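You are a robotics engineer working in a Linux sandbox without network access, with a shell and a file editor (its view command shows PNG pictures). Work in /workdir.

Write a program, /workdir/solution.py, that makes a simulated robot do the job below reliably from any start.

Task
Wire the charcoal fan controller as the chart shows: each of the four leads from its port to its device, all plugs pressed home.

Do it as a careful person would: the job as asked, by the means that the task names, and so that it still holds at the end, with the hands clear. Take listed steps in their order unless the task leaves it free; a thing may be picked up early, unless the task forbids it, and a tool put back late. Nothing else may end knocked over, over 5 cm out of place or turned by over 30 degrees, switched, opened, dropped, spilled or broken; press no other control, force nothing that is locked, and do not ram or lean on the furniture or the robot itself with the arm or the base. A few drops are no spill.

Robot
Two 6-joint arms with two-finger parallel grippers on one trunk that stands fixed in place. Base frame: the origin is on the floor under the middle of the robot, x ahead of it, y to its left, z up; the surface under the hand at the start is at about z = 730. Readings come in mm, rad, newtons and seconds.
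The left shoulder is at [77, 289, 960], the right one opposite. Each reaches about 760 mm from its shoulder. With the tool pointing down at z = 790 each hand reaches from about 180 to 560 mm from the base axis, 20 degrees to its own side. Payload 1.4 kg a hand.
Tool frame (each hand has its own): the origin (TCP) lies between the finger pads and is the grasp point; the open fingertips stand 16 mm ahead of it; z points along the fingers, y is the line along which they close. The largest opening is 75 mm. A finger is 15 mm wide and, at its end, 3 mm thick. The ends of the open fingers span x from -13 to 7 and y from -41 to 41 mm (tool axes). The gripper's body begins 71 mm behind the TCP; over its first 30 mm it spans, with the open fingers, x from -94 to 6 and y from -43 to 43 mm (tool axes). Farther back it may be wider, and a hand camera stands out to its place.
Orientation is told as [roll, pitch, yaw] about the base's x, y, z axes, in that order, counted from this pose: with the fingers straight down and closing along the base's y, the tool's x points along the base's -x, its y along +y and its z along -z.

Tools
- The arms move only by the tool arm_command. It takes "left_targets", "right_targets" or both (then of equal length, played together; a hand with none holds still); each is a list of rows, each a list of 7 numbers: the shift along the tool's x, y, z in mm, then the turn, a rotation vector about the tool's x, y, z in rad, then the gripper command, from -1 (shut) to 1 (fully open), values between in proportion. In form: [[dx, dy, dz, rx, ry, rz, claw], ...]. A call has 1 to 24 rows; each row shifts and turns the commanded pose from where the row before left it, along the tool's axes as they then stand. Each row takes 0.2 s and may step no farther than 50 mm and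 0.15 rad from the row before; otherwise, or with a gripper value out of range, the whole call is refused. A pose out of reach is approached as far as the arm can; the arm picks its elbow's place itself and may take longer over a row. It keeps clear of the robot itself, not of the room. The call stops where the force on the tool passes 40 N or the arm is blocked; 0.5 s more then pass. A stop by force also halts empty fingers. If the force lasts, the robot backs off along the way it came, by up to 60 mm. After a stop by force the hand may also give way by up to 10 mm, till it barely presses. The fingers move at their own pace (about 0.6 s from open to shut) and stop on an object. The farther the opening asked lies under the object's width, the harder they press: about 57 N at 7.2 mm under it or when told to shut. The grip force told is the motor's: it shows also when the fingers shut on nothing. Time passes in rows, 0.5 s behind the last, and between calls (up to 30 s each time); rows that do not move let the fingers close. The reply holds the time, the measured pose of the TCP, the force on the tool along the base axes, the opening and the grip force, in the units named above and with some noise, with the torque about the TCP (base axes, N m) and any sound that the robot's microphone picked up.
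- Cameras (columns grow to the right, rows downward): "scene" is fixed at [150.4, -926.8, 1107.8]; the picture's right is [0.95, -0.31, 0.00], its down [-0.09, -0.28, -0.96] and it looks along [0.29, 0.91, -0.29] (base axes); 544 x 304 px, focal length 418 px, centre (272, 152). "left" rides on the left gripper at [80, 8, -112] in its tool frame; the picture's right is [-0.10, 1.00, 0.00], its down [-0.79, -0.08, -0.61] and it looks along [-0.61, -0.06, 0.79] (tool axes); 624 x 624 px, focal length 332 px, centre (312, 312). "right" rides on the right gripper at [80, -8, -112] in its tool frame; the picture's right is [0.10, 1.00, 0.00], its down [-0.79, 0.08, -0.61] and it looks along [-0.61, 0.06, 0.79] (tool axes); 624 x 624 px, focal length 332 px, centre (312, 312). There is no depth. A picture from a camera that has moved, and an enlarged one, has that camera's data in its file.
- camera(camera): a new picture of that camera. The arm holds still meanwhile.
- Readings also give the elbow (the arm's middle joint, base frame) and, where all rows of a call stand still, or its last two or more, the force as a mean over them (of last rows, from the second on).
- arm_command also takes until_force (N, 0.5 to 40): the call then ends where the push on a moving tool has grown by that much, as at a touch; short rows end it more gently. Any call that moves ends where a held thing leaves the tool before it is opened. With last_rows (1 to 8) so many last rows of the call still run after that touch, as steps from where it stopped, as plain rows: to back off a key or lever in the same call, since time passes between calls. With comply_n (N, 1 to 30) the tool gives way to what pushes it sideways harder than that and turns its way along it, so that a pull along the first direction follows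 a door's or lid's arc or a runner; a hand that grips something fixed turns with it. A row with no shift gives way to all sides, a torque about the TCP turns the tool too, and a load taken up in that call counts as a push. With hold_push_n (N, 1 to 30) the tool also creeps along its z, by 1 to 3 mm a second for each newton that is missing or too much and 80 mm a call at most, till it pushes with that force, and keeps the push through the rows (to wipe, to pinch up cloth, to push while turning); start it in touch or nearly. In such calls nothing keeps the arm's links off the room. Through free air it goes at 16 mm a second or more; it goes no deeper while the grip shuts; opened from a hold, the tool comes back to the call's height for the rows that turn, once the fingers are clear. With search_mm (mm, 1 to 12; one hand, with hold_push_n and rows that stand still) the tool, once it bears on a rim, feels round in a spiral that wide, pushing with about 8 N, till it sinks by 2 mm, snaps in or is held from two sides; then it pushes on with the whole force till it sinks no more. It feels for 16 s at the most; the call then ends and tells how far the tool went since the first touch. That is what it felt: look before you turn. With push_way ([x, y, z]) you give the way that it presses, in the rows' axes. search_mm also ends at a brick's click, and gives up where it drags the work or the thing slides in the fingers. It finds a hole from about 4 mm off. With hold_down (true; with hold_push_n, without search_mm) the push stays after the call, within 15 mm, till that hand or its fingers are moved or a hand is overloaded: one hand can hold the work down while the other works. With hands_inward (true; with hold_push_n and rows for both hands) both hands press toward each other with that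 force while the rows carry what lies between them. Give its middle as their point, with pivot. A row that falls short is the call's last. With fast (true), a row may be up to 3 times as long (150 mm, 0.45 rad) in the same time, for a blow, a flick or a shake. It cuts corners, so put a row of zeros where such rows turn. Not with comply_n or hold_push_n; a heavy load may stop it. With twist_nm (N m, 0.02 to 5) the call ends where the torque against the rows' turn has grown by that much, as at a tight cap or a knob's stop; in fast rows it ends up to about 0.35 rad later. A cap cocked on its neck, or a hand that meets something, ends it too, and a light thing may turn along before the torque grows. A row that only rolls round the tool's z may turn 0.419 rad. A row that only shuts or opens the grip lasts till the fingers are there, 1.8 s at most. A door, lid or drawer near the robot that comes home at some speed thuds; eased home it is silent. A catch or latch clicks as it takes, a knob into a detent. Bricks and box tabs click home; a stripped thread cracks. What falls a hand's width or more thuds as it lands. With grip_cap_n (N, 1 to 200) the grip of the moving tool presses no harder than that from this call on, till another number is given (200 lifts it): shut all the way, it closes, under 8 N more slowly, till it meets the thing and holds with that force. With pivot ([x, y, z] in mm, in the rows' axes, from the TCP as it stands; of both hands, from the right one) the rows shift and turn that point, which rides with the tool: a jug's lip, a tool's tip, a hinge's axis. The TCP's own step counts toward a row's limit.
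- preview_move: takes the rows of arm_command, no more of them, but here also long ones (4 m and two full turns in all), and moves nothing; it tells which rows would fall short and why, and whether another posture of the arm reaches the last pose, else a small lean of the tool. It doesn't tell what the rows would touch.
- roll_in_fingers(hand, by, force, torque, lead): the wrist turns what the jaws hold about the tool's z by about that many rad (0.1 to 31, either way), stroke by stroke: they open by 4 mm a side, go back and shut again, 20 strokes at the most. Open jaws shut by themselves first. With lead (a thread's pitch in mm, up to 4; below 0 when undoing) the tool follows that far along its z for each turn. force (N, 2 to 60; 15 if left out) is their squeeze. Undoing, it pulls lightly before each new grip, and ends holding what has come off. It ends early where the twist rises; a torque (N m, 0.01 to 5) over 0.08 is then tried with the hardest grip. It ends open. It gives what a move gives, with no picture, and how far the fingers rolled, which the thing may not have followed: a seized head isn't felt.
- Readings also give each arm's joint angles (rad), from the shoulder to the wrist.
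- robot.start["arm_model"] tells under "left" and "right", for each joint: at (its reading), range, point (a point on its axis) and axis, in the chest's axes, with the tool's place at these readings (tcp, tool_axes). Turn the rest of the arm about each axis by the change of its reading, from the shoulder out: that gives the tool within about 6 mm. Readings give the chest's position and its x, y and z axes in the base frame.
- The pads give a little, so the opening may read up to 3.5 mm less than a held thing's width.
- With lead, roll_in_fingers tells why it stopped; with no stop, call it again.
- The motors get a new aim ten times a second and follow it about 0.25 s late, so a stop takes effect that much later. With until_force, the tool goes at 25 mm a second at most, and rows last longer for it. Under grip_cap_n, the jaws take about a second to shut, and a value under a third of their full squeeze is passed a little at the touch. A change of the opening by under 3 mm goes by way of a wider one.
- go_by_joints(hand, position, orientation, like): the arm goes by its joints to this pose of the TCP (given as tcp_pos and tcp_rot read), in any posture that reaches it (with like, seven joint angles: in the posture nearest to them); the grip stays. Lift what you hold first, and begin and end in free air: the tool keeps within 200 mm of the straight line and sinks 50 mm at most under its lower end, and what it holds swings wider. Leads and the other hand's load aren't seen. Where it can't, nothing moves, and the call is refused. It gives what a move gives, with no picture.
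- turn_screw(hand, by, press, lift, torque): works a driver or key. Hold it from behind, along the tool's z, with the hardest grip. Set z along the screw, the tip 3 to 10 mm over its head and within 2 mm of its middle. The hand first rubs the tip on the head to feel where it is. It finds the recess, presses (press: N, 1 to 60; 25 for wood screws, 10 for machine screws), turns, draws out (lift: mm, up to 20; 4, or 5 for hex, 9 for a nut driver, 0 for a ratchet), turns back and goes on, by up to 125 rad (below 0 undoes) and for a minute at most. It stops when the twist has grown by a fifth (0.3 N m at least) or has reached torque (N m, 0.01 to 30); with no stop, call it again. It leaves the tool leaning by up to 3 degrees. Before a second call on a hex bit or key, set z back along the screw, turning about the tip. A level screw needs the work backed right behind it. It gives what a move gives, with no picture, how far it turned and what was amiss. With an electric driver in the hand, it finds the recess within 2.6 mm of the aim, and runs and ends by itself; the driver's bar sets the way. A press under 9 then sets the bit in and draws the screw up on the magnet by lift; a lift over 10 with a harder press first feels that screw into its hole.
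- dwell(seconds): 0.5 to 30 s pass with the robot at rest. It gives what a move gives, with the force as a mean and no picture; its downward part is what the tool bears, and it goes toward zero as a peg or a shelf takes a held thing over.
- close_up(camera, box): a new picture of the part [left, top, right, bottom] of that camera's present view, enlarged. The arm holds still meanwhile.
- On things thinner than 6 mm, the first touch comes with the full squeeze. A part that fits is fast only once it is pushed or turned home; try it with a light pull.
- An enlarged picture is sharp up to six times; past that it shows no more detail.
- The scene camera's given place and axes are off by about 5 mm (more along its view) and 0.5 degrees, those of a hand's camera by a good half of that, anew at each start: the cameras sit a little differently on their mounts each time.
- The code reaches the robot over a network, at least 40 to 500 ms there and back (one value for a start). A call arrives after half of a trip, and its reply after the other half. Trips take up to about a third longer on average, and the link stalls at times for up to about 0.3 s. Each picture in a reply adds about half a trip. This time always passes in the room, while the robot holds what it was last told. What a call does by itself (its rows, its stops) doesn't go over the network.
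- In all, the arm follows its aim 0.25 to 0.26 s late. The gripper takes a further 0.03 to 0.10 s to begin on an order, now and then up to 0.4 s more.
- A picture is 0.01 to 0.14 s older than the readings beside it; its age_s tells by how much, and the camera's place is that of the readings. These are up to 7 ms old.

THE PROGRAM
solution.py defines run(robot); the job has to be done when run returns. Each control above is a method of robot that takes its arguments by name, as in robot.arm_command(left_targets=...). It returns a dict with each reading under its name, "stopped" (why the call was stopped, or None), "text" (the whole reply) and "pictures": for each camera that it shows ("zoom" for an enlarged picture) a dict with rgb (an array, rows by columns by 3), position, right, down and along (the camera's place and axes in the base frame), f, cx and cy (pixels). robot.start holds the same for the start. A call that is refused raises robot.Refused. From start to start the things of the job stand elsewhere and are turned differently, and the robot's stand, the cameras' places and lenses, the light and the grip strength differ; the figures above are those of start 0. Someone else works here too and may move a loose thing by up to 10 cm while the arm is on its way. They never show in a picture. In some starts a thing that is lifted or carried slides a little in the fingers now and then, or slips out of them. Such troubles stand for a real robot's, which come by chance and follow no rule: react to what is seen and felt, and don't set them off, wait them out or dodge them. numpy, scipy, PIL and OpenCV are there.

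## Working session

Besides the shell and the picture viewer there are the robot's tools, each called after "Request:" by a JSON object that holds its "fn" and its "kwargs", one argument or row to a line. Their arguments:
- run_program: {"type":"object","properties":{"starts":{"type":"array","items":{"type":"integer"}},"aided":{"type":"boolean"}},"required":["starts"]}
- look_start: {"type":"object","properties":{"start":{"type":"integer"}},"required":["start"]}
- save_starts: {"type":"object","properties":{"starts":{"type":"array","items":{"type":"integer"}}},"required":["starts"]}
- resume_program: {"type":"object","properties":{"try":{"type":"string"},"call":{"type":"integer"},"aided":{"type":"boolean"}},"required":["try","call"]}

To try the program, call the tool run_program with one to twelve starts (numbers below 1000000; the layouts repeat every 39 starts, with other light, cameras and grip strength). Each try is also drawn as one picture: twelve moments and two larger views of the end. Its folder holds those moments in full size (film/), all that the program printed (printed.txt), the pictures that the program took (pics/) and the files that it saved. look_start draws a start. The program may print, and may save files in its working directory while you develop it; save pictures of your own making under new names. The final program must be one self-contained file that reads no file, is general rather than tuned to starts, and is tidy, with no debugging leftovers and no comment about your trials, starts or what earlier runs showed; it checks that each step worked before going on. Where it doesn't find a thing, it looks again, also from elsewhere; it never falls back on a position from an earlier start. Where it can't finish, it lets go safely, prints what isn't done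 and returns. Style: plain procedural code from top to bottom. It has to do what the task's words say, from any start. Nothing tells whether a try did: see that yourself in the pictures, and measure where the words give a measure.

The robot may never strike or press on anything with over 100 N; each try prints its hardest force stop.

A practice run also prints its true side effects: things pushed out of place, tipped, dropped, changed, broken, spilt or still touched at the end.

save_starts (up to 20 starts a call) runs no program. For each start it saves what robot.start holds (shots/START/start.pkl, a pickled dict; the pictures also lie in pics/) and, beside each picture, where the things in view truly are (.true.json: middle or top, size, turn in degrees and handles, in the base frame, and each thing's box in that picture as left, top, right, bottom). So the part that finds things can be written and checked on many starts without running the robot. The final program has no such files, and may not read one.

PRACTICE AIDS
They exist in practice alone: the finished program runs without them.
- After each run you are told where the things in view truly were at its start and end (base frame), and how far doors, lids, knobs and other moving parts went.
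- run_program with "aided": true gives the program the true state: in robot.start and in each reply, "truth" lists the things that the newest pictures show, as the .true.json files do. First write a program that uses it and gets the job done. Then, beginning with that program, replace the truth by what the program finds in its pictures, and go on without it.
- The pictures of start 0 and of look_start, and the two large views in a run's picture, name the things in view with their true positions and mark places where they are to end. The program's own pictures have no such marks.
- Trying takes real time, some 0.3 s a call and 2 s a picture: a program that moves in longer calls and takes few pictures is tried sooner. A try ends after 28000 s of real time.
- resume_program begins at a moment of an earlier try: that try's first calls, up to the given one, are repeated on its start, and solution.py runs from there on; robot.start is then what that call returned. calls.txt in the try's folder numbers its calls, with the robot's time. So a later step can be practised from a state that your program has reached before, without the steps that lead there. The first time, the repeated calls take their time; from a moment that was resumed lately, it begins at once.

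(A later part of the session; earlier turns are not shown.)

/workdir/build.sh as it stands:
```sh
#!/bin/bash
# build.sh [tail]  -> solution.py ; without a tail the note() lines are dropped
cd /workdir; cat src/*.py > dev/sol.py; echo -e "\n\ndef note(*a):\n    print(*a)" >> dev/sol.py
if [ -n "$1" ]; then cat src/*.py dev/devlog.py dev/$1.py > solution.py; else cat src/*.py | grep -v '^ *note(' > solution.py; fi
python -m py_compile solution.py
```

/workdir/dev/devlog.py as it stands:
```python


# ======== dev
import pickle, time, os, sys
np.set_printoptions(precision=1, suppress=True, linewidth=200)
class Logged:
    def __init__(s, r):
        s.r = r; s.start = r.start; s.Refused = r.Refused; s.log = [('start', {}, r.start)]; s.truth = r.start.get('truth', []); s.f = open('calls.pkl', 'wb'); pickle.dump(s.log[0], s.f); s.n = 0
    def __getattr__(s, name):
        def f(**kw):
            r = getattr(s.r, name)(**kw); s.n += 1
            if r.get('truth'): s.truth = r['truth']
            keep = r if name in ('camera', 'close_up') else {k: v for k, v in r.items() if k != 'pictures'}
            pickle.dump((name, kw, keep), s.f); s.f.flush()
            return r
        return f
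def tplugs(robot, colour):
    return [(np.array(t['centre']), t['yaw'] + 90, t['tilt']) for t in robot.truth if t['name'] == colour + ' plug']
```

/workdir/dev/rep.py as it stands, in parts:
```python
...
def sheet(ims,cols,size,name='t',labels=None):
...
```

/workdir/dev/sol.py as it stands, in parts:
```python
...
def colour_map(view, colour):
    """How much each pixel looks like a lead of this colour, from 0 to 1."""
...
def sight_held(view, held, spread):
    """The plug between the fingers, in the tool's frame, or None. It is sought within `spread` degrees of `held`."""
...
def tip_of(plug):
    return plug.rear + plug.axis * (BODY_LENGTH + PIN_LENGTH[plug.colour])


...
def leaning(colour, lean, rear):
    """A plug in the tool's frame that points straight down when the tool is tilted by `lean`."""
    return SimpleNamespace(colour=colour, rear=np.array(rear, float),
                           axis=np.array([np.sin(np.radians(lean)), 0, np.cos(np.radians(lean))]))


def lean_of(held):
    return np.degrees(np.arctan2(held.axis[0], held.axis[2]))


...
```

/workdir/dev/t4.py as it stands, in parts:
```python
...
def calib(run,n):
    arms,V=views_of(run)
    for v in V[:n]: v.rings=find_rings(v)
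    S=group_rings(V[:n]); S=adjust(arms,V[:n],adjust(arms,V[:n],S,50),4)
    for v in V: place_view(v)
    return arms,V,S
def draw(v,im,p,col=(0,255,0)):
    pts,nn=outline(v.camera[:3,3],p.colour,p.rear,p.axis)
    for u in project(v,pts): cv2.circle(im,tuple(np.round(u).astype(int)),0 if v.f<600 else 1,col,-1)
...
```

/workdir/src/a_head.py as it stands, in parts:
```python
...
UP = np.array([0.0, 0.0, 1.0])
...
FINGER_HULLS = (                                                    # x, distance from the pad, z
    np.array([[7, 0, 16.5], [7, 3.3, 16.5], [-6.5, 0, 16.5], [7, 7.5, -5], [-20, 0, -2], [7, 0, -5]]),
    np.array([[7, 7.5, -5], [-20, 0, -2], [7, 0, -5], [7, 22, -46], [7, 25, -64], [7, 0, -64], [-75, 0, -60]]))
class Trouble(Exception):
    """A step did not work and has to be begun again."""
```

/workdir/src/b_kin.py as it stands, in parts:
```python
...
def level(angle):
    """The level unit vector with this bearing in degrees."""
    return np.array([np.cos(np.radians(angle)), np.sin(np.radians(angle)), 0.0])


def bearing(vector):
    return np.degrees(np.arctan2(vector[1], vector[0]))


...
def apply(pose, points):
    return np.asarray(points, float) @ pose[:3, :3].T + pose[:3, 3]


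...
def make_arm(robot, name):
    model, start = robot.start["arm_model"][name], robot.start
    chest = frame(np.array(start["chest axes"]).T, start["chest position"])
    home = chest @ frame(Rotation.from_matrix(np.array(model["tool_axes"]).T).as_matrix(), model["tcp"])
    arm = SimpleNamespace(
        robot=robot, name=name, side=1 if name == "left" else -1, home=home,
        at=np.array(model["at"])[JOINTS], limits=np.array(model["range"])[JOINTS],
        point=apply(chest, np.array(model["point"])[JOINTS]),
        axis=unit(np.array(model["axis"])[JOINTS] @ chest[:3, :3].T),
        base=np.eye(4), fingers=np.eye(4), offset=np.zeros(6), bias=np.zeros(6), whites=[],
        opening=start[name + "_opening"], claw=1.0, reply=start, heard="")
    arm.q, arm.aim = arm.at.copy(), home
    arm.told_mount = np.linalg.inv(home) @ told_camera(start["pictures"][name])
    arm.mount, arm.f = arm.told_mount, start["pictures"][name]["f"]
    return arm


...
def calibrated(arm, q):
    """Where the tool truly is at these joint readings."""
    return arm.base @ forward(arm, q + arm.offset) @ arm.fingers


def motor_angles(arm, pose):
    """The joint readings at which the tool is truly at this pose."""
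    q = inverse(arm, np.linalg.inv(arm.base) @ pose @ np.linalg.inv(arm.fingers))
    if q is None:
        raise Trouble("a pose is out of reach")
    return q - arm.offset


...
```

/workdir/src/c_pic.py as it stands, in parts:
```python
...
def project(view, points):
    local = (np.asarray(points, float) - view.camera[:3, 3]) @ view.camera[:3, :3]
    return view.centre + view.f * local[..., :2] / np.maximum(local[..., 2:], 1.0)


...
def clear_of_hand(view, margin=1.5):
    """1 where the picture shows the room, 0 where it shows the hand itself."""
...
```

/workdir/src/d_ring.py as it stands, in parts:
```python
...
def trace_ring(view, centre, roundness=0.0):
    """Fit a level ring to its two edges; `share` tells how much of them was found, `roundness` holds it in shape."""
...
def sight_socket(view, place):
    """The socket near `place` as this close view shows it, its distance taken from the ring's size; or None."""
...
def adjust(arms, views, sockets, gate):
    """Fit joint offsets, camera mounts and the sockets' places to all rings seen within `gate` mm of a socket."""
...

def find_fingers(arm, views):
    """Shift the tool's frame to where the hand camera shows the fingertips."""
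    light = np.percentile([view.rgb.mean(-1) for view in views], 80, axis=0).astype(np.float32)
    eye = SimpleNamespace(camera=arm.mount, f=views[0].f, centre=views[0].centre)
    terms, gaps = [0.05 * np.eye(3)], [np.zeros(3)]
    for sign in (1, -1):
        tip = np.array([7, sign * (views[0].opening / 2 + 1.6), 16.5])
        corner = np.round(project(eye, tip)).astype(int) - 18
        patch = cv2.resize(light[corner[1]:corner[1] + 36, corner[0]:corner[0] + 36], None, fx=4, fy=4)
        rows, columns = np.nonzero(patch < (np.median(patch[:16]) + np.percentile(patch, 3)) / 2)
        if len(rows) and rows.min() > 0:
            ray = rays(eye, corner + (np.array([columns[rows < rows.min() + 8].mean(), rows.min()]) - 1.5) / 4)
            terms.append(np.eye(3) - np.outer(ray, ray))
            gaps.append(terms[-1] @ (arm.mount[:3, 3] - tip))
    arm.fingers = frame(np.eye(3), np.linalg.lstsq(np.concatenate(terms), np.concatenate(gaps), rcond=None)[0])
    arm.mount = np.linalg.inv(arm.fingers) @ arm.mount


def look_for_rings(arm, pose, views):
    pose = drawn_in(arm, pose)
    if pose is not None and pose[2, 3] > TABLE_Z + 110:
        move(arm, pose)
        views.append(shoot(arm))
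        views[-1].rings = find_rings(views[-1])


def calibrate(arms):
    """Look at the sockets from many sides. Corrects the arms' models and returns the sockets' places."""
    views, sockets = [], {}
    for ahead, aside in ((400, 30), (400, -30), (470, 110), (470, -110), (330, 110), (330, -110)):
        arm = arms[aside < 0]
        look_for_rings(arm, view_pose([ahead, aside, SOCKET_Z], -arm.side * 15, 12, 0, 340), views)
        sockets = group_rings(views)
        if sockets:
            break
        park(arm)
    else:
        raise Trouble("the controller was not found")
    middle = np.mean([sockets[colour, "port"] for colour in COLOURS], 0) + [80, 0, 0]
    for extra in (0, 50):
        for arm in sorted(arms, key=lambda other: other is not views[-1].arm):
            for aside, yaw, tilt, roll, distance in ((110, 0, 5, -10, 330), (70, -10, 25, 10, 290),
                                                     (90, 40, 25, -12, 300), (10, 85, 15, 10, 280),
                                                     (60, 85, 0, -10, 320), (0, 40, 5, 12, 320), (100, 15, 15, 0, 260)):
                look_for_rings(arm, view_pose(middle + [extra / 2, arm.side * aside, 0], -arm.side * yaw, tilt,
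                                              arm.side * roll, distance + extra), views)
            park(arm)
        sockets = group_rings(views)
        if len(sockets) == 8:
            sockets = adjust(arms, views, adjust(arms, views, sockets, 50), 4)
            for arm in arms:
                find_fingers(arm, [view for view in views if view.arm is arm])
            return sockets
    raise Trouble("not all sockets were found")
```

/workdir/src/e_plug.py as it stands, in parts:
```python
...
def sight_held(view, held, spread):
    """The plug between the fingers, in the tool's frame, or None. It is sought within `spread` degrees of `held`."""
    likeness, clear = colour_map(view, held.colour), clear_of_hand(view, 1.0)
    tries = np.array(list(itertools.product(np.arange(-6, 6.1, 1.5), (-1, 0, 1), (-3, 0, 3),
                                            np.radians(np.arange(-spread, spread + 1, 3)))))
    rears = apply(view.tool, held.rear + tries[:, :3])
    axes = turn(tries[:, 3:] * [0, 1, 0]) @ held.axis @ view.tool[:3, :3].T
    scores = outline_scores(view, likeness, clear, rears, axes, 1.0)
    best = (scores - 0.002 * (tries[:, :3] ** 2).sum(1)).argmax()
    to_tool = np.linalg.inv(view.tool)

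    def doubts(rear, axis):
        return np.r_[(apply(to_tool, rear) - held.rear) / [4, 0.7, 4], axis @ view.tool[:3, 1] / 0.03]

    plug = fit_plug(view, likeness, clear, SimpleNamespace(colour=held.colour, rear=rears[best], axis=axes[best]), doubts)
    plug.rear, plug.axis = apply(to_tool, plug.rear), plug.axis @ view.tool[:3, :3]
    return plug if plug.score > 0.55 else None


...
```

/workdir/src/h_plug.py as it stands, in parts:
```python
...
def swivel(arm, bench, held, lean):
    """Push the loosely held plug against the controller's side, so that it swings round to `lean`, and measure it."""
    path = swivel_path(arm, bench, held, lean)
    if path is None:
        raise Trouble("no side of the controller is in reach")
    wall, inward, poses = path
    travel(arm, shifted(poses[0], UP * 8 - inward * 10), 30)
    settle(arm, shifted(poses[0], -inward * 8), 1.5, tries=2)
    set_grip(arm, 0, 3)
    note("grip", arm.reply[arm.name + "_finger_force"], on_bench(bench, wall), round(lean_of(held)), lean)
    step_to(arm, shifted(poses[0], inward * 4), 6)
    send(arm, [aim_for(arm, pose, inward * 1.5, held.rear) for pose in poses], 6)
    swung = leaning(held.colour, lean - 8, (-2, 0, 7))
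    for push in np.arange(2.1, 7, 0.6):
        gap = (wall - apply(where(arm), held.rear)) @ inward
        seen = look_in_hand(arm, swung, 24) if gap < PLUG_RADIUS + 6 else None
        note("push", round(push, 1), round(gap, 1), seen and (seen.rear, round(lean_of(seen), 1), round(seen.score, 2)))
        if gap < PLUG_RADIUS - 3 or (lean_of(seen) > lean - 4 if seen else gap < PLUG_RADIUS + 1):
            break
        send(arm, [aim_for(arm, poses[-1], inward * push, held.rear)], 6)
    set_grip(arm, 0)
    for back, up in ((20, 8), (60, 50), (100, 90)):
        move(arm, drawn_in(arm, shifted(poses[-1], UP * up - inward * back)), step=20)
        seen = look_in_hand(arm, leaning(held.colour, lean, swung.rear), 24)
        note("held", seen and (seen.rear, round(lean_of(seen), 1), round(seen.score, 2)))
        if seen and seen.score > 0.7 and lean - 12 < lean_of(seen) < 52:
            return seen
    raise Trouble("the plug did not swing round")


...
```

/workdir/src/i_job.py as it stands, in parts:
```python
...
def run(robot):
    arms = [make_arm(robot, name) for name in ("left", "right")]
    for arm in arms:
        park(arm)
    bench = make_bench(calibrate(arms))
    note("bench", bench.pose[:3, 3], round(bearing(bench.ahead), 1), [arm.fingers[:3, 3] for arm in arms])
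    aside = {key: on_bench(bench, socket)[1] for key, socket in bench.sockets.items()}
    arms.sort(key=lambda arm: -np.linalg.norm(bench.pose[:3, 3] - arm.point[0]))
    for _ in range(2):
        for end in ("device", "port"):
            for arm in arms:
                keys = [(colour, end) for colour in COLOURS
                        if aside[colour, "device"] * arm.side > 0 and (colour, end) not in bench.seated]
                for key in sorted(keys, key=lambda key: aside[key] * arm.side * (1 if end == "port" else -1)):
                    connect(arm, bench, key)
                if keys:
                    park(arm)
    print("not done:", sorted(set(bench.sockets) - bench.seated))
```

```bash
for a in arms: find_fingers(a,[v for v in V[:15] if v.arm is a]); print(a.fingers[:3,3])
for v in V: place_view(v)
b=make_bench(S); W={v.call:v for v in V}
for c,I in (('black',(72,)),('blue',(111,113,116,123,130,137,144,151)),('yellow',(205,207,210,214)),('red',(261,263,266,273))):
    for i in I:
        v=W[i]; t=time.time(); h=sight_held(v,leaning(c,32,(-2,0,7)),24); s=sight_socket(v,S[c,'device']); o=''
        if s is not None and h is not None:
            y=bearing(s-v.camera[:3,3]); r=trace_ring(v,s); o=(s-S[c,'device'],(apply(v.tool,tip_of(h))-s)@np.array([level(y),level(y+90),UP]).T,round(r.share,2))
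        print(c,i,h and (h.rear,round(lean_of(h),1),round(h.score,2)),o,round(time.time()-t,1))
for c,i in (('black',40),('blue',77),('yellow',172),('red',228)):
    v=W[i]; p=SimpleNamespace(colour=c,rear=at_height(v,[312,312],b.table+6)); p=sight_lying(v,p,b.table); print(c,p.score,finger_room(v,p))
# reach over layouts
for o in ((255,-10),(283,-78),(285,178),(265,66),(408,-23),(443,105),(434,118),(406,33)):
    S2={k:p-b.pose[:3,3]*[1,1,0]+[*o,0] for k,p in S.items()}; B=make_bench(S2); out=[]; t=time.time()
    A=sorted(arms,key=lambda arm:-np.linalg.norm(B.pose[:3,3]-arm.point[0]))
    for end in ('device','port'):
        for a in A:
            for c in {('device',1):('black','blue'),('device',-1):('yellow','red'),('port',1):('blue','black'),('port',-1):('red','yellow')}[end,a.side]:
                try:
                    lean,tl=plan_grip(a,B,(c,end)); w=swivel_path(a,B,leaning(c,tl[0]-92,grip_point(tl[0],PLUG_RADIUS)),lean)
                    out.append(f"{c[:3]} {lean}/{tl[0]}/{on_bench(B,w[0])[0]:.0f}/{[round(y) for y in socket_yaws(a,B,leaning(c,lean,(-2,0,7)),S2[c,end])][:2]}")
                except Trouble: out.append(c+' NONE')
                B.seated.add((c,end))
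    print(o,' '.join(out),round(time.time()-t))
E
OMP_NUM_THREADS=1 python t11.py 2>&1 | sed 's/np.float64//g; s/array//g'
```

```text
[  8.7  -1.3 -10. ]
[-2.1 -0.5 -1.3]
black 72 None  0.3
blue 111 (([-5.7,  1.5, 12.9]), (16.0), (0.86))  0.2
blue 113 (([-5.4,  1.5, 12.6]), (15.6), (0.93)) (([-0.6, -0.5,  0.5]), ([ 8.7,  0.6, 26.6]), (1.0)) 0.2
blue 116 (([-2.4,  1.9, 10.5]), (10.5), (0.75)) (([0.4, 0.2, 0.8]), ([5.9, 0.6, 5.7]), (0.95)) 0.2
blue 123 (([-2.7,  1.9, 10.8]), (11.0), (0.74)) (([-1.2, -0.1, -0.1]), ([ 8. , -0.8,  2.4]), (0.91)) 0.3
blue 130 (([ 0.6,  0.9, 10.4]), (2.8), (0.64)) (([-0.6,  0.2, -0.5]), ([ 9.8, -0.1,  3.1]), (0.92)) 0.2
blue 137 (([ 0. ,  0.9, 11. ]), (3.4), (0.64)) (([-0.5, -0. , -0.2]), ([8.8, 1.7, 2.8]), (0.92)) 0.2
blue 144 (([-0.1,  0.9, 11.2]), (3.5), (0.64)) (([-1. , -0. , -0.2]), ([8.8, 1.5, 2.2]), (0.9)) 0.2
blue 151 (([-1.3,  0.8, 12.9]), (4.6), (0.64)) (([-0.3,  0.5, -0.5]), ([ 8. , -1.6,  1.4]), (0.92)) 0.2
yellow 205 (([-0.5, -0.5, -0.3]), (47.1), (0.7))  0.2
yellow 207 (([-4.9,  0.9, 10. ]), (43.1), (0.96)) (([-0.1,  0.2, -0.5]), ([ 4.2,  1. , 24.1]), (1.0)) 0.2
yellow 210 (([-3.9,  0.9,  8.3]), (41.6), (0.87)) (([0. , 0.4, 0.3]), ([2.2, 0.1, 4.2]), (0.97)) 0.2
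yellow 214 (([-4.4,  0.9,  8.9]), (43.1), (0.84)) (([-0.3, -0.2, -0.4]), ([ 0. ,  0.1, -1.6]), (0.94)) 0.2
red 261 (([-2.7,  0.9,  7.8]), (44.1), (1.0))  0.1
red 263 (([-3.2,  0.9,  8.8]), (45.7), (0.96)) (([ 0.6, -0. , -0.2]), ([ 3. ,  1.3, 26.2]), (0.94)) 0.2
red 266 (([-2.4,  0.9,  7.4]), (43.4), (0.97)) (([0.1, 0.8, 0.7]), ([ 2.5, -0.9,  2.2]), (0.94)) 0.2
red 273 (([-2.8,  0.9,  8.1]), (44.5), (1.0)) (([ 0.6, -0.7, -0.5]), ([ 0.1,  0. , -1.1]), (0.97)) 0.2
black 1.0 43.5
blue 1.0 42.0
yellow 1.0 36.75
red 1.0 42.0
(255, -10) bla 28/15/58/[-1, -26] blu 28/15/58/[-1, -26] yel 28/15/58/[-1, 24] red 28/15/58/[-1, 24] blu 28/15/58/[-1, -26] bla 28/15/58/[-1, -26] red 28/15/58/[-1, 24] yel 28/15/58/[-1, 24] 2
(283, -78) bla 28/15/58/[-1, -26] blu 28/15/58/[-1, -26] yel 28/15/58/[-1, 24] red 28/15/58/[-1, 24] blu 28/15/58/[-1, -26] bla 28/15/58/[-1, -26] red 28/15/58/[-1, 24] yel 28/15/58/[-1, 24] 2
(285, 178) yel 28/15/-27/[-1, 24] red 28/15/-27/[-1, 24] bla 28/15/58/[-1, -26] blu 28/15/58/[-1, -26] red 34/22/-5/[24, 49] yel 28/15/-27/[-1, 24] blu 28/15/58/[-1, -26] bla 28/15/58/[24, -76] 2
(265, 66) yel 28/15/58/[-1, 24] red 28/15/58/[-1, 24] bla 28/15/58/[-1, -26] blu 28/15/58/[-1, -26] red 28/15/58/[-1, 24] yel 28/15/58/[-1, 24] blu 28/15/58/[-1, -26] bla 28/15/58/[-1, -26] 1
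(408, -23) bla 28/15/-27/[-1, -26] blu 34/15/-27/[-1, -26] yel 28/15/58/[-1, 24] red 28/15/58/[-1, 24] blu 28/15/-27/[-1, -26] bla 28/15/-27/[-1, -26] red 28/15/58/[-1, 24] yel 28/15/58/[-1, 24] 2
(443, 105) yel 34/29/-27/[-1, 24] red 40/29/-27/[24, 49] bla 28/15/58/[-1, -26] blu 28/15/58/[-1, -26] red 40/29/-27/[24, 49] yel 28/29/-27/[-1, 24] blu 28/15/58/[-1, -26] bla 28/15/58/[-1, -26] 2
(434, 118) yel 34/29/-5/[-1, 24] red 40/29/-5/[24, 49] bla 28/15/58/[-1, -26] blu 28/15/58/[-1, -26] red 40/29/-5/[24, 49] yel 28/29/-5/[-1, 24] blu 28/15/58/[-1, -26] bla 28/15/58/[-1, -26] 3
(406, 33) yel 28/15/-27/[-1, 24] red 28/15/-27/[-1, 24] bla 28/15/58/[-1, -26] blu 28/15/58/[-1, -26] red 28/15/-27/[-1, 24] yel 28/15/-27/[-1, 24] blu 28/15/58/[-1, -26] bla 28/15/58/[-1, -26] 1
```

```bash
cd /workdir/dev; cat > t12.py <<'E'
from t4 import *
arms,V,S=calib('020_start0',15); ims=[]
for arm in arms:
    views=[v for v in V[:15] if v.arm is arm]
    for pc in (80,100):
        light=np.percentile([view.rgb.mean(-1) for view in views],pc,axis=0).astype(np.float32)
        eye=SimpleNamespace(camera=arm.mount,f=views[0].f,centre=views[0].centre)
        for sign in (1,-1):
            tip=np.array([7,sign*(views[0].opening/2+1.6),16.5]); c=np.round(project(eye,tip)).astype(int)-30
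            p=cv2.resize(light[c[1]:c[1]+60,c[0]:c[0]+60],None,fx=5,fy=5); p=np.dstack([p]*3).astype(np.uint8)
            for h in FINGER_HULLS[0]:
                u=(project(eye,h*[1,sign,1]+[0,sign*views[0].opening/2,0])-c+.5)*5; cv2.circle(p,tuple(u.astype(int)),2,(255,0,0),-1)
            ims.append(p)
sheet(ims,4,300)
E
OMP_NUM_THREADS=1 python t12.py
```

```text
(no output)
```

View /workdir/view/t.png

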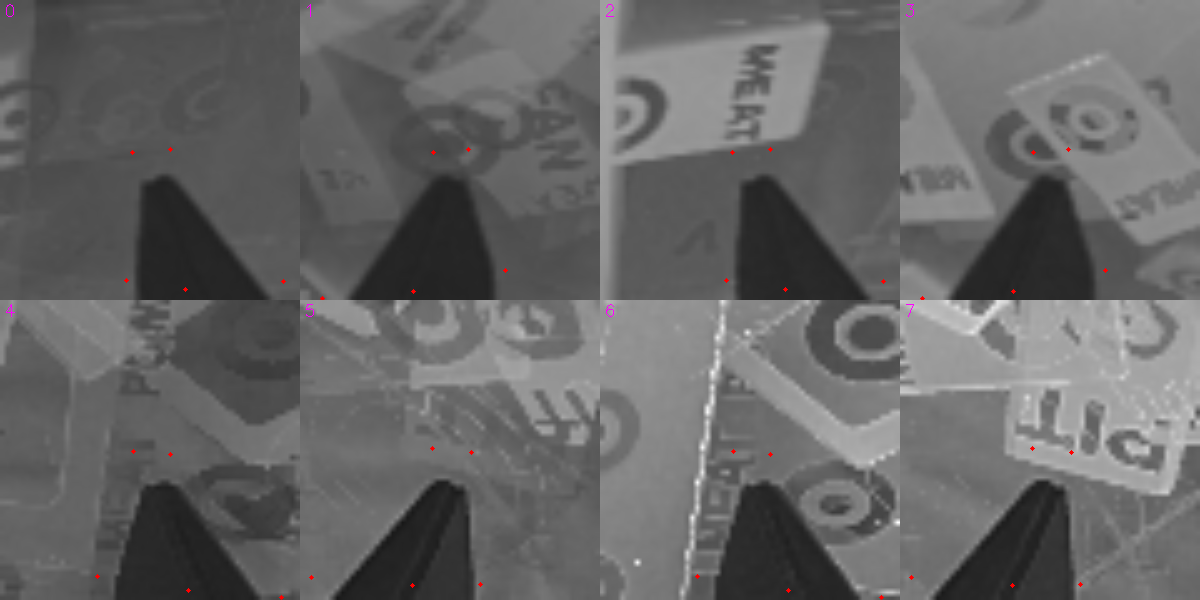

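```bash
cd /workdir; python - <<'E'
s=open('src/d_ring.py').read()
a=s.index('def find_fingers'); b=s.index('def look_for_rings'); open('dev/fingers.py','w').write(s[a:b]); s=s[:a]+s[b:]
a=s.index('            sockets = adjust(arms, views, adjust'); b=s.index('    raise Trouble("not all')
s=s[:a]+"            return adjust(arms, views, adjust(arms, views, sockets, 50), 4)\n"+s[b:]; open('src/d_ring.py','w').write(s)
s=open('src/b_kin.py').read().replace(" fingers=np.eye(4),","").replace(" @ arm.fingers","").replace(" @ np.linalg.inv(arm.fingers)",""); open('src/b_kin.py','w').write(s)
s=open('src/i_job.py').read().replace(", [arm.fingers[:3, 3] for arm in arms])",")"); open('src/i_job.py','w').write(s)
s=open('dev/t4.py').read().replace("v.camera[:3,3],p.colour,","v.camera[:3,3],"); open('dev/t4.py','w').write(s)
E
./build.sh y1; cd dev; cat > t11.py <<'E'
from t4 import *
arms,V,S=calib('020_start0',15)
W={v.call:v for v in V}; ims=[]
for c,I in (('black',(72,)),('blue',(111,113,116,123,130,137,144,151)),('yellow',(205,207,210,214)),('red',(261,263,266,273))):
    for i in I:
        v=W[i]; h=sight_held(v,leaning(c,32,(-2,0,7)),24); s=sight_socket(v,S[c,'device']); o=''
        if s is not None and h is not None:
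            y=bearing(s-v.camera[:3,3]); r=trace_ring(v,s); o=(s-S[c,'device'],(apply(v.tool,tip_of(h))-s)@np.array([level(y),level(y+90),UP]).T,round(r.share,2))
        print(c,i,h and (h.rear,round(lean_of(h),1),round(h.score,2)),o)
        if i in (72,111,123,205,261,273):
            im=(255*(v.rgb/255)**.6).astype(np.uint8)
            if h:
                draw(v,im,SimpleNamespace(rear=apply(v.tool,h.rear),axis=v.tool[:3,:3]@h.axis)); cv2.circle(im,tuple(project(v,apply(v.tool,tip_of(h))).astype(int)),2,(0,255,0),-1)
            ims.append(np.hstack([im[:,200:430],np.dstack([colour_map(v,c)*255*(.4+.6*clear_of_hand(v,1))]*3)[:,200:430]]))
sheet(ims,3,624)
E
OMP_NUM_THREADS=1 python t11.py 2>&1 | sed 's/np.float64//g; s/array//g'
```

```text
black 72 None 
blue 111 (([-1.8,  0.1,  5.4]), (29.9), (1.07)) 
blue 113 (([-1.7,  0. ,  5. ]), (30.2), (0.96)) (([-0.6, -0.5,  0.5]), ([ 5.1,  0.3, 25.6]), (1.0))
blue 116 (([-2. ,  0. ,  5.8]), (30.0), (1.04)) (([0.4, 0.2, 0.8]), ([3.6, 0.5, 3. ]), (0.95))
blue 123 (([-2.5, -0.1,  6. ]), (31.6), (1.08)) (([-1.2, -0.1, -0.1]), ([ 5.1, -0.9, -0. ]), (0.91))
blue 130 (([-2.2,  0. ,  5.9]), (30.4), (1.12)) (([-0.6,  0.2, -0.5]), ([ 5.8, -0.9, -0.2]), (0.92))
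blue 137 (([-2.1, -0. ,  5.7]), (30.4), (1.04)) (([-0.5, -0. , -0.2]), ([4. , 0.9, 0.1]), (0.92))
blue 144 (([-2.7, -0. ,  6.5]), (31.4), (1.12)) (([-1. , -0. , -0.2]), ([ 4.3,  0.7, -0.8]), (0.9))
blue 151 (([-1.9,  0. ,  5.5]), (29.9), (1.0)) (([-0.3,  0.5, -0.5]), ([ 1.8, -2.4,  0. ]), (0.92))
yellow 205 (([-6.4,  0.4,  7.4]), (42.9), (0.66)) 
yellow 207 (([-6.4,  0.4,  7.6]), (42.4), (0.85)) (([-0.1,  0.2, -0.5]), ([ 3.5,  1. , 24.5]), (1.0))
yellow 210 (([-6.2,  0.4,  7.1]), (42.0), (0.89)) (([0. , 0.4, 0.3]), ([2.1, 0.2, 4.2]), (0.97))
yellow 214 (([-6.5,  0.4,  7.6]), (43.2), (0.93)) (([-0.3, -0.2, -0.4]), ([ 0. ,  0.1, -1.7]), (0.94))
red 261 (([-4.9,  0.4,  6.5]), (44.2), (1.1)) 
red 263 (([-5.5,  0.6,  7.8]), (46.0), (0.85)) (([ 0.6, -0. , -0.2]), ([ 3.1,  1.3, 26.1]), (0.94))
red 266 (([-4.5,  0.3,  6. ]), (43.3), (1.04)) (([0.1, 0.8, 0.7]), ([ 2.5, -0.8,  2.2]), (0.94))
red 273 (([-5. ,  0.4,  6.8]), (44.5), (1.1)) (([ 0.6, -0.7, -0.5]), ([ 0.1,  0. , -1.2]), (0.97))
```

View /workdir/view/t.png

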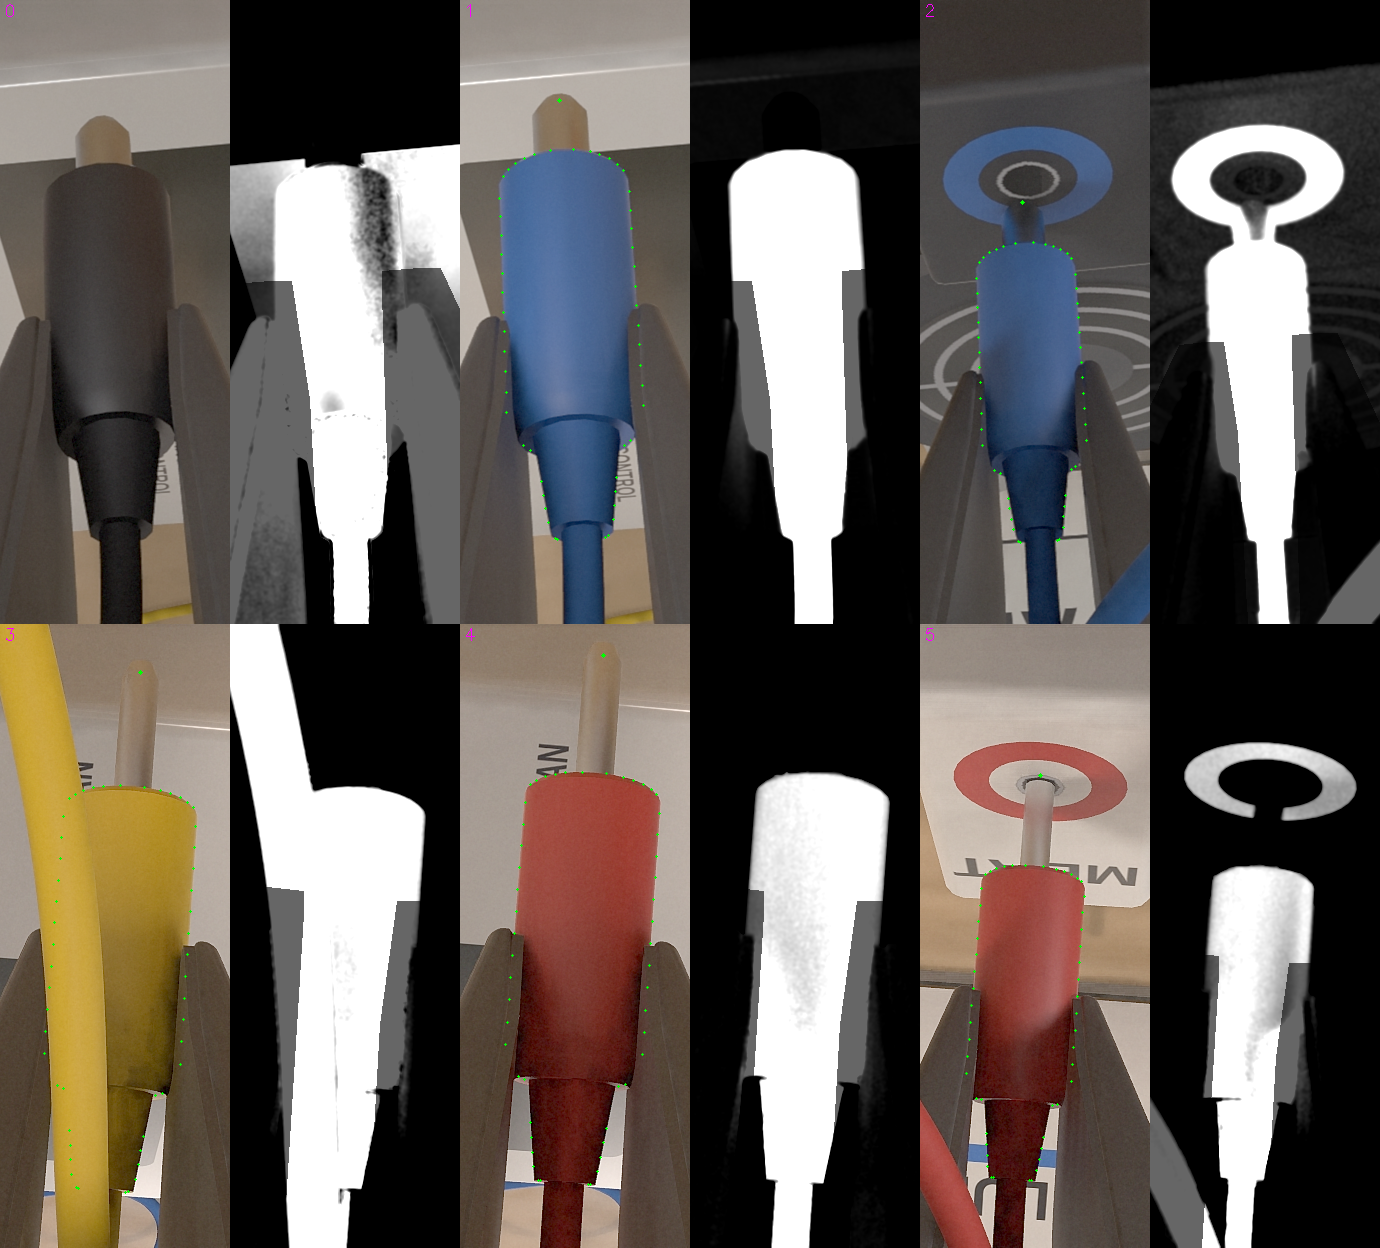

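```bash
cd /workdir; python - <<'E'
s=open('src/a_head.py').read()
s=s.replace("[[7, 0, 16.5], [7, 3.3, 16.5], [-6.5, 0, 16.5], [7, 7.5, -5]","[[5.5, 0, 15.7], [5.5, 3.3, 15.7], [-6.5, 0, 16.5], [7, 7.5, -5]"); open('src/a_head.py','w').write(s)
s=open('src/e_plug.py').read()
s=s.replace("clear_of_hand(view, 1.0)","clear_of_hand(view, 0.0)"); open('src/e_plug.py','w').write(s)
s=open('src/h_plug.py').read()
s=s.replace("(-2, 0, 7)","(-3, 0, 6)"); open('src/h_plug.py','w').write(s)
E
./build.sh y1; cd dev; OMP_NUM_THREADS=1 python t11.py 2>&1 | sed 's/np.float64//g; s/array//g' | cut -c1-60
```

```text
black 72 (([-6.6, -0.3, 10.6]), (57.1), (0.62)) 
blue 111 (([-1.4,  0.1,  4.8]), (29.1), (0.95)) 
blue 113 (([-1.5,  0.1,  4.7]), (30.1), (0.97)) (([-0.6, -0.
blue 116 (([-1.6,  0.1,  5.2]), (29.2), (0.89)) (([0.4, 0.2,
blue 123 (([-2.2,  0. ,  5.6]), (31.2), (0.95)) (([-1.2, -0.
blue 130 (([-1.7,  0.1,  5.2]), (29.5), (0.95)) (([-0.6,  0.
blue 137 (([-1.9,  0.1,  5.4]), (30.1), (0.92)) (([-0.5, -0.
blue 144 (([-1.8,  0.1,  5.3]), (29.6), (0.92)) (([-1. , -0.
blue 151 (([-1.8,  0.1,  5.3]), (29.6), (0.89)) (([-0.3,  0.
yellow 205 (([-6.5,  0.4,  7.5]), (42.9), (0.58)) 
yellow 207 (([-6.6,  0.4,  7.9]), (42.6), (1.0)) (([-0.1,  0
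yellow 210 (([-4.7,  0.3,  5.8]), (36.5), (0.94)) (([0. , 0.
yellow 214 (([-6.8,  0.4,  8.3]), (42.8), (0.86)) (([-0.3, -
red 261 (([-4.7,  0.4,  6.3]), (43.7), (1.0)) 
red 263 (([-5.6,  0.5,  7.7]), (47.9), (1.0)) (([ 0.6, -0. ,
red 266 (([-4.5,  0.4,  6. ]), (43.3), (0.95)) (([0.1, 0.8, 
red 273 (([-4.7,  0.4,  6.4]), (44.0), (1.0)) (([ 0.6, -0.7,
```

Request:
{"fn": "run_program", "kwargs": {
  "starts": [0,1,25,35],
  "aided": true
}}

```text
start 0: the program crashed; ended at 979 s after 786 calls; force stops 13, the hardest at 47 N; side effects: lc caddy was pushed out of place; picture: runs/021_start0/film.png
truly, at the start (base frame, mm): red lead middle [381.0, -383.0, 732.0]; red plug middle [531.0, -392.0, 736.0], turned -103.0 degrees; red plug middle [520.0, -439.0, 736.0], turned -103.0 degrees; black lead middle [347.0, 397.0, 732.0]; black plug middle [498.0, 410.0, 736.0], turned -117.0 degrees; black plug middle [476.0, 367.0, 736.0], turned -117.0 degrees; yellow lead middle [408.0, -264.0, 732.0]; yellow plug middle [532.0, -176.0, 736.0], turned -82.0 degrees; yellow plug middle [538.0, -224.0, 736.0], turned -82.0 degrees; blue lead middle [380.0, 288.0, 732.0]; blue plug middle [524.0, 323.0, 736.0], turned -86.0 degrees; blue plug middle [527.0, 275.0, 736.0], turned -86.0 degrees; wiring chart middle [702.0, -148.0, 863.0], turned -92.0 degrees
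truly, at the end (base frame, mm): red lead middle [327.0, -134.0, 774.0]; red plug middle [430.0, -100.0, 772.0], turned -76.0 degrees; red plug middle [431.0, -134.0, 747.0], turned -84.0 degrees; black lead middle [229.0, 405.0, 734.0]; black plug middle [378.0, 334.0, 736.0], turned -135.0 degrees; black plug middle [267.0, 350.0, 736.0], turned 113.0 degrees; yellow lead middle [381.0, -228.0, 751.0]; yellow plug middle [533.0, -176.0, 736.0], turned -80.0 degrees; yellow plug middle [430.0, -190.0, 773.0], turned -148.0 degrees; blue lead middle [271.0, 194.0, 758.0]; blue plug middle [180.0, 379.0, 736.0], turned -67.0 degrees; blue plug middle [429.0, 26.0, 783.0], turned -112.0 degrees; table caddy middle [424.0, 658.0, 761.0], turned -104.0 degrees; wiring chart middle [702.0, -148.0, 863.0], turned -92.0 degrees
forearm on something outside); the commanded pose is now the measured one
red port: the pin did not find the hole
red port: the arm was stopped: stopped in row 5 (right hand): the force on the tool passed its limit at 40 N (the readings are from after the stop); the commanded pose is now the measured one
red port: the arm was stopped: stopped in row 7 (right hand): the force on the tool passed its limit at 40 N (the readings are from after the stop); the commanded pose is now the measured one
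red port: the arm was stopped: stopped in row 7 (right hand): the force on the tool passed its limit at 40 N (the readings are from after the stop); the commanded pose is now the measured one
yellow port: no plug could be taken
yellow port: the arm was stopped: stopped in row 3 (right hand): the force on the tool passed its limit at 40 N (the readings are from after the stop); the commanded pose is now the measured one
yellow port: the arm was stopped: stopped in row 3 (right hand): the force on the tool passed its limit at 40 N (the readings are from after the stop); the commanded pose is now the measured one
yellow port: the arm was stopped: stopped in row 3 (right hand): the force on the tool passed its limit at 40 N (the readings are from after the stop); the commanded pose is now the measured one
Traceback (most recent call last):
  File "solution.py", line 1185, in run
    robot = _R[0] = Logged(robot); t0 = time.time(); _run(robot); note('real', round(time.time() - t0))
                                                     ~~~~^^^^^^^
  File "solution.py", line 1158, in run
    park(arm)
    ~~~~^^^^^
  File "solution.py", line 244, in park
    travel(arm, tool_pose([290, arm.side * 400, 990], 0, 0))
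    ~~~~~~^^^^^^^^^^^^^^^^^^^^^^^^^^^^^^^^^^^^^^^^^^^^^^^^^^
  File "solution.py", line 240, in travel
    move(arm, *[end for end in ends if end is not None], pose, step=step)
    ~~~~^^^^^^^^^^^^^^^^^^^^^^^^^^^^^^^^^^^^^^^^^^^^^^^^^^^^^^^^^^^^^^^^^
  File "solution.py", line 209, in move
    raise Trouble("the arm was stopped: " + arm.reply["stopped"])
<run_path>.Trouble: the arm was stopped: stopped in row 3 (right hand): the force on the tool passed its limit at 40 N (the readings are from after the stop); the commanded pose is now the measured one

start 1: the program ran to its end; ended at 2432 s after 2638 calls; force stops 11, the hardest at 52 N; side effects: none; picture: runs/021_start1/film.png
truly, at the start (base frame, mm): red lead middle [294.0, -392.0, 734.0]; red plug middle [441.0, -422.0, 736.0], turned 80.0 degrees; red plug middle [420.0, -464.0, 736.0], turned 63.0 degrees; black lead middle [474.0, 201.0, 732.0]; yellow lead middle [380.0, -314.0, 732.0]; yellow plug middle [526.0, -274.0, 736.0], turned -83.0 degrees; yellow plug middle [529.0, -322.0, 736.0], turned -84.0 degrees; blue lead middle [402.0, 155.0, 733.0]; blue plug middle [532.0, 224.0, 736.0], turned -70.0 degrees; blue plug middle [548.0, 178.0, 736.0], turned -72.0 degrees; caddy knob middle [282.0, 615.0, 758.0], turned -90.0 degrees; table caddy middle [392.0, 655.0, 761.0], turned -90.0 degrees
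truly, at the end (base frame, mm): red lead middle [414.0, -375.0, 755.0]; red plug middle [430.0, -150.0, 772.0], turned 97.0 degrees; black lead middle [289.0, 192.0, 736.0]; yellow lead middle [353.0, -290.0, 751.0]; yellow plug middle [430.0, -240.0, 772.0], turned -103.0 degrees; yellow plug middle [499.0, -320.0, 736.0], turned -94.0 degrees; blue lead middle [311.0, 128.0, 757.0]; blue plug middle [430.0, -25.0, 779.0], turned -107.0 degrees
blue port: the pin did not find the hole
blue port: the arm was stopped: stopped in row 9 (left hand): the arm was blocked (hand on something outside); the commanded pose is now the measured one
blue port: the arm was stopped: stopped in row 2 (left hand): the force on the tool passed its limit at 40 N (the readings are from after the stop); the commanded pose is now the measured one
blue port: no plug could be taken
black port: no plug could be taken
black port: no plug could be taken
black port: no plug could be taken
black port: no plug could be taken
red port: the pin did not find the hole
red port: the plug did not swing round
red port: the arm was stopped: stopped in row 7 (right hand): the force on the tool passed its limit at 40 N (the readings are from after the stop); the commanded pose is now the measured one
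red port: the arm was stopped: stopped in row 4 (right hand): the force on the tool passed its limit at 48 N (the readings are from after the stop); the commanded pose is now the measured one
yellow port: the arm was stopped: stopped in row 15 (right hand): the force on the tool passed its limit at 40 N (the readings are from after the stop); the commanded pose is now the measured one
yellow port: the arm was stopped: stopped in row 13 (right hand): the force on the tool passed its limit at 47 N (the readings are from after the stop); the commanded pose is now the measured one
yellow port: no plug could be taken
yellow port: no plug could be taken
blue port: no plug could be taken
blue port: no plug could be taken
blue port: no plug could be taken
blue port: no plug could be taken
black port: no plug could be taken
black port: no plug could be taken
black port: no plug could be taken
black port: no plug could be taken
red port: no plug could be taken
red port: no plug could be taken
red port: no plug could be taken
red port: no plug could be taken
yellow port: no plug could be taken
yellow port: no plug could be taken
yellow port: no plug could be taken
yellow port: no plug could be taken
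not done: [('black', 'port'), ('blue', 'port'), ('red', 'port'), ('yellow', 'port')]

start 25: the program ran to its end; ended at 2226 s after 1646 calls; force stops 0; side effects: none; picture: runs/021_start25/film.png
truly, at the start (base frame, mm): red lead middle [419.0, -250.0, 733.0]; red plug middle [568.0, -250.0, 736.0], turned -101.0 degrees; red plug middle [563.0, -298.0, 736.0], turned -97.0 degrees; black lead middle [427.0, 505.0, 732.0]; black plug middle [575.0, 519.0, 736.0], turned -94.0 degrees; black plug middle [571.0, 471.0, 736.0], turned -94.0 degrees; yellow lead middle [492.0, -210.0, 734.0]; yellow plug middle [611.0, -121.0, 736.0], turned -70.0 degrees; yellow plug middle [636.0, -163.0, 736.0], turned -61.0 degrees; blue lead middle [474.0, 373.0, 732.0]; wiring chart middle [761.0, 90.0, 863.0], turned -89.0 degrees
truly, at the end (base frame, mm): red lead middle [346.0, 5.0, 782.0]; red plug middle [480.0, 0.0, 771.0], turned -73.0 degrees; red plug middle [335.0, 130.0, 777.0], turned -102.0 degrees; black lead middle [341.0, 184.0, 790.0]; black plug middle [480.0, 240.0, 784.0], turned -106.0 degrees; black plug middle [335.0, 90.0, 779.0], turned -30.0 degrees; yellow lead middle [384.0, -96.0, 759.0]; yellow plug middle [480.0, -90.0, 772.0], turned -106.0 degrees; yellow plug middle [455.0, -124.0, 736.0], turned 99.0 degrees; blue lead middle [344.0, 117.0, 793.0]; blue plug middle [335.0, 10.0, 779.0], turned -76.0 degrees; blue plug middle [480.0, 125.0, 779.0], turned -106.0 degrees
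blue device: the plug did not swing round
red port: a pose is out of reach
yellow port: the plug did not snap in
yellow port: no plug could be taken
yellow port: no plug could be taken
yellow port: no plug could be taken
black port: no plug could be taken
black port: no plug could be taken
black port: the plug did not swing round
black port: the plug did not snap in
yellow port: no plug could be taken
yellow port: no plug could be taken
yellow port: no plug could be taken
yellow port: no plug could be taken
not done: [('yellow', 'port')]

start 35: the program ran to its end; ended at 1849 s after 1342 calls; force stops 0; side effects: none; picture: runs/021_start35/film.png
truly, at the start (base frame, mm): red lead middle [434.0, -351.0, 733.0]; red plug middle [575.0, -298.0, 736.0], turned -78.0 degrees; red plug middle [585.0, -346.0, 736.0], turned -78.0 degrees; black lead middle [599.0, 396.0, 733.0]; black plug middle [709.0, 476.0, 736.0], turned -65.0 degrees; black plug middle [730.0, 432.0, 736.0], turned -65.0 degrees; yellow lead middle [507.0, -299.0, 732.0]; yellow plug middle [644.0, -239.0, 736.0], turned -76.0 degrees; yellow plug middle [656.0, -286.0, 736.0], turned -76.0 degrees; blue lead middle [449.0, 395.0, 732.0]; blue plug middle [595.0, 372.0, 736.0], turned -108.0 degrees; blue plug middle [580.0, 327.0, 736.0], turned -108.0 degrees; caddy knob middle [432.0, 765.0, 758.0], turned -90.0 degrees
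truly, at the end (base frame, mm): red lead middle [447.0, -263.0, 743.0]; red plug middle [501.0, -313.0, 736.0], turned 167.0 degrees; red plug middle [492.0, -282.0, 736.0], turned -174.0 degrees; black lead middle [452.0, 205.0, 800.0]; black plug middle [579.0, 240.0, 785.0], turned -108.0 degrees; black plug middle [435.0, 90.0, 779.0], turned 105.0 degrees; yellow lead middle [465.0, -84.0, 773.0]; yellow plug middle [580.0, -90.0, 771.0], turned -106.0 degrees; blue lead middle [523.0, 146.0, 813.0]; blue plug middle [580.0, 125.0, 779.0], turned -106.0 degrees; blue plug middle [435.0, 11.0, 779.0], turned 134.0 degrees
red device: the arm was stopped: stopped in row 6 (right hand): the arm was blocked; the commanded pose is now the measured one
red device: the plug did not swing round
red device: the arm was stopped: stopped in row 6 (right hand): the arm was blocked; the commanded pose is now the measured one
red device: the arm was stopped: stopped in row 6 (right hand): the arm was blocked; the commanded pose is now the measured one
red port: no plug could be taken
red port: no plug could be taken
red port: no plug could be taken
red port: no plug could be taken
red device: no plug could be taken
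red device: no plug could be taken
red device: no plug could be taken
red device: no plug could be taken
red port: no plug could be taken
red port: no plug could be taken
red port: no plug could be taken
red port: no plug could be taken
not done: [('red', 'device'), ('red', 'port')]
```

```bash
cd /workdir; for s in 0 1 25 35; do tail -1 runs/021_start$s/notes.txt; done; sed 's/np.float64//g; s/array//g; s/  */ /g' runs/021_start0/notes.txt | cut -c1-130 | head -75
```

```text
782 == ('yellow', 'port') 3 28 [15, 22, 29, 35]
2638 real 4688
1646 real 3720
1342 real 3308
34 bench [284. -30.7 730.9] -0.6
34 == ('black', 'device') 0 28 [15, 22, 29, 35]
36 survey black [(0.68, ([176.3, 405.6]), -24), (0.62, ([199.2, 449.5]), -32)]
38 room 43.5 tilt 15 [177.5 407.1 4.1]
45 down [ 0. -1.3 0.9] 1.0 -2.5
51 grip 6.4 [58. 83. 36.] -75 28
53 push 2.1 12.9 None
55 push 2.7 10.3 (([-4. , -0.3, 7.1]), (20.1), (0.95))
57 push 3.3 8.0 (([-3.8, -0.2, 6.4]), (26.3), (0.95))
60 held (([-3.7, -0.2, 6.3]), (27.1), (0.94))
62 hover -1 [ 1.2 1.5 -1.8]
71 peck 0 [-0.1 -0.1 -0.6] -5.2 [-4.1 -0.3 6.9] 27.6
74 home 17 snap True -8.2
77 == ('blue', 'device') 0 28 [15, 22, 29, 35]
79 survey blue [(0.92, ([225.7, 309.3]), 0), (0.91, ([222.3, 355.4]), 8)]
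81 room 42.0 tilt 15 [227.9 309. 5. ]
87 down [ 0.1 -0.3 -0.7] 1.0 -2.7
94 grip 7.0 [58. 83. 36.] -75 28
97 push 2.1 10.3 (([-3.8, -0.1, 5.4]), (24.4), (1.0))
100 held (([-4.8, -0.2, 6.8]), (25.9), (1.0))
102 hover -1 [-0.6 -0.4 0.4]
112 peck 0 [-0.8 1.8 -0.4] -6.1 [-3.7 -0.1 5.4] 24.6
115 home 17 snap True -8.9
119 == ('yellow', 'device') 0 28 [15, 22, 29, 35]
121 survey yellow [(0.78, ([ 230.3, -150. ]), 8), (0.75, ([ 235.3, -198. ]), 8)]
123 room 36.75 tilt 15 [ 237.7 -197.1 5.9]
128 down [-2.1 0.3 -1. ] 1.0 -1.5
135 down [ 0.8 0.4 -1.7] 1.0 -1.6
141 grip 7.3 [ 58. -83. 36.] -74 28
144 push 2.1 9.9 (([-0.3, -0.8, -4.6]), (40.3), (0.62))
147 held (([-4. , 0.1, 3.6]), (39.7), (0.75))
149 hover -1 [ 0.5 0.6 -0.2]
158 peck 0 [1.5 0.3 1.3] -0.3 [-4.6 0.4 6.8] 35.3
160 miss [3.4 0.6 0. ] 1.0 True
163 peck 1 [3.2 2. 0.6] -1.4 [-4.7 0.4 6.9] 35.3
165 miss [3.6 0.6 0. ] 1.1 True
172 peck 2 [ 1.3 -0.9 -0.7] -8.3 [-4.5 0.3 6.6] 34.7
175 home 17 snap True -12.4
178 == ('red', 'device') 0 28 [15, 22, 29, 35]
180 survey red [(0.87, ([ 229.9, -360.5]), -16), (0.86, ([ 219.9, -407.1]), -16)]
182 room 42.0 tilt 15 [ 230.5 -362.8 5.6]
189 down [ 0.5 1.2 -1. ] 1.0 -0.7
195 grip 6.8 [ 58. -83. 36.] -75 28
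198 push 2.1 11.7 (([-2.3, 0.1, 5.6]), (20.6), (0.79))
200 push 2.7 10.4 (([-2.8, 0.3, 5.6]), (25.7), (0.92))
203 held (([-3. , 0.3, 6.5]), (24.7), (0.97))
205 hover -1 [ 0. 0.5 -0.2]
215 peck 0 [1.1 1.1 0.8] -0.7 [-4.1 0.3 6.4] 29.8
217 miss [ 4. -0.4 0. ] 1.0 True
220 peck 1 [4. 0.3 0.9] -1.3 [-4.6 0.4 7.1] 30.7
222 miss [ 3.9 -0.4 0. ] 1.7 True
228 peck 2 [ 1. 0.9 -0.3] -9.1 [-4.2 0.3 6.6] 30.1
231 home 17 snap True -12.9
235 == ('blue', 'port') 0 28 [15, 22, 29, 35]
237 survey blue [(0.92, ([225.4, 345.8]), 40)]
239 room 60.0 tilt 15 [227.1 349. 4.9]
246 down [-0.4 -1.2 -0.3] 1.0 -3.0
254 grip 6.8 [58. 83. 36.] -75 28
257 push 2.1 10.9 (([-4. , -0.1, 6.1]), (23.2), (1.03))
259 push 2.7 9.9 (([-4.1, -0.1, 6.2]), (25.5), (1.03))
262 held (([-5.6, -0.2, 8.1]), (27.9), (0.83))
264 hover -1 [ 1.5 -0.6 0.5]
274 peck 0 [-0.1 -0.6 2.5] 0.4 [-4.7 -0.2 7.1] 26.5
276 miss [21. -6.9 0. ] 12.6 True
279 peck 1 [ 7.1 -6.9 12.7] 16.1 [-4.8 -0.2 7.1] 26.4
281 miss [ 42.5 -11. 0. ] 29.1 True
288 peck 2 [ 1.4 -3.5 0.6] -0.6 [-1.2 0.1 4.8] 17.5
290 miss [-0.8 -5.2 0. ] 1.1 True
293 peck 3 [-0.8 -5.3 0.8] -0.1 [-4.5 -0.1 6.9] 26.3
295 miss [ 23.3 -15.9 0. ] 13.4 True
302 peck 4 [ 0.9 -1.8 5. ] -0.9 [-5.5 -0.2 8.1] 27.6
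304 miss [10.2 -6.4 0. ] 7.5 True
307 peck 5 [ 6.6 -10.6 14.7] 14.5 [-5. -0.2 7.5] 26.8
309 miss [ 31.8 -13.7 0. ] 23.0 True
316 peck 6 [ 3.4 -0.8 3.6] -0.0 [-5.3 -0.2 7.8] 27.3
```

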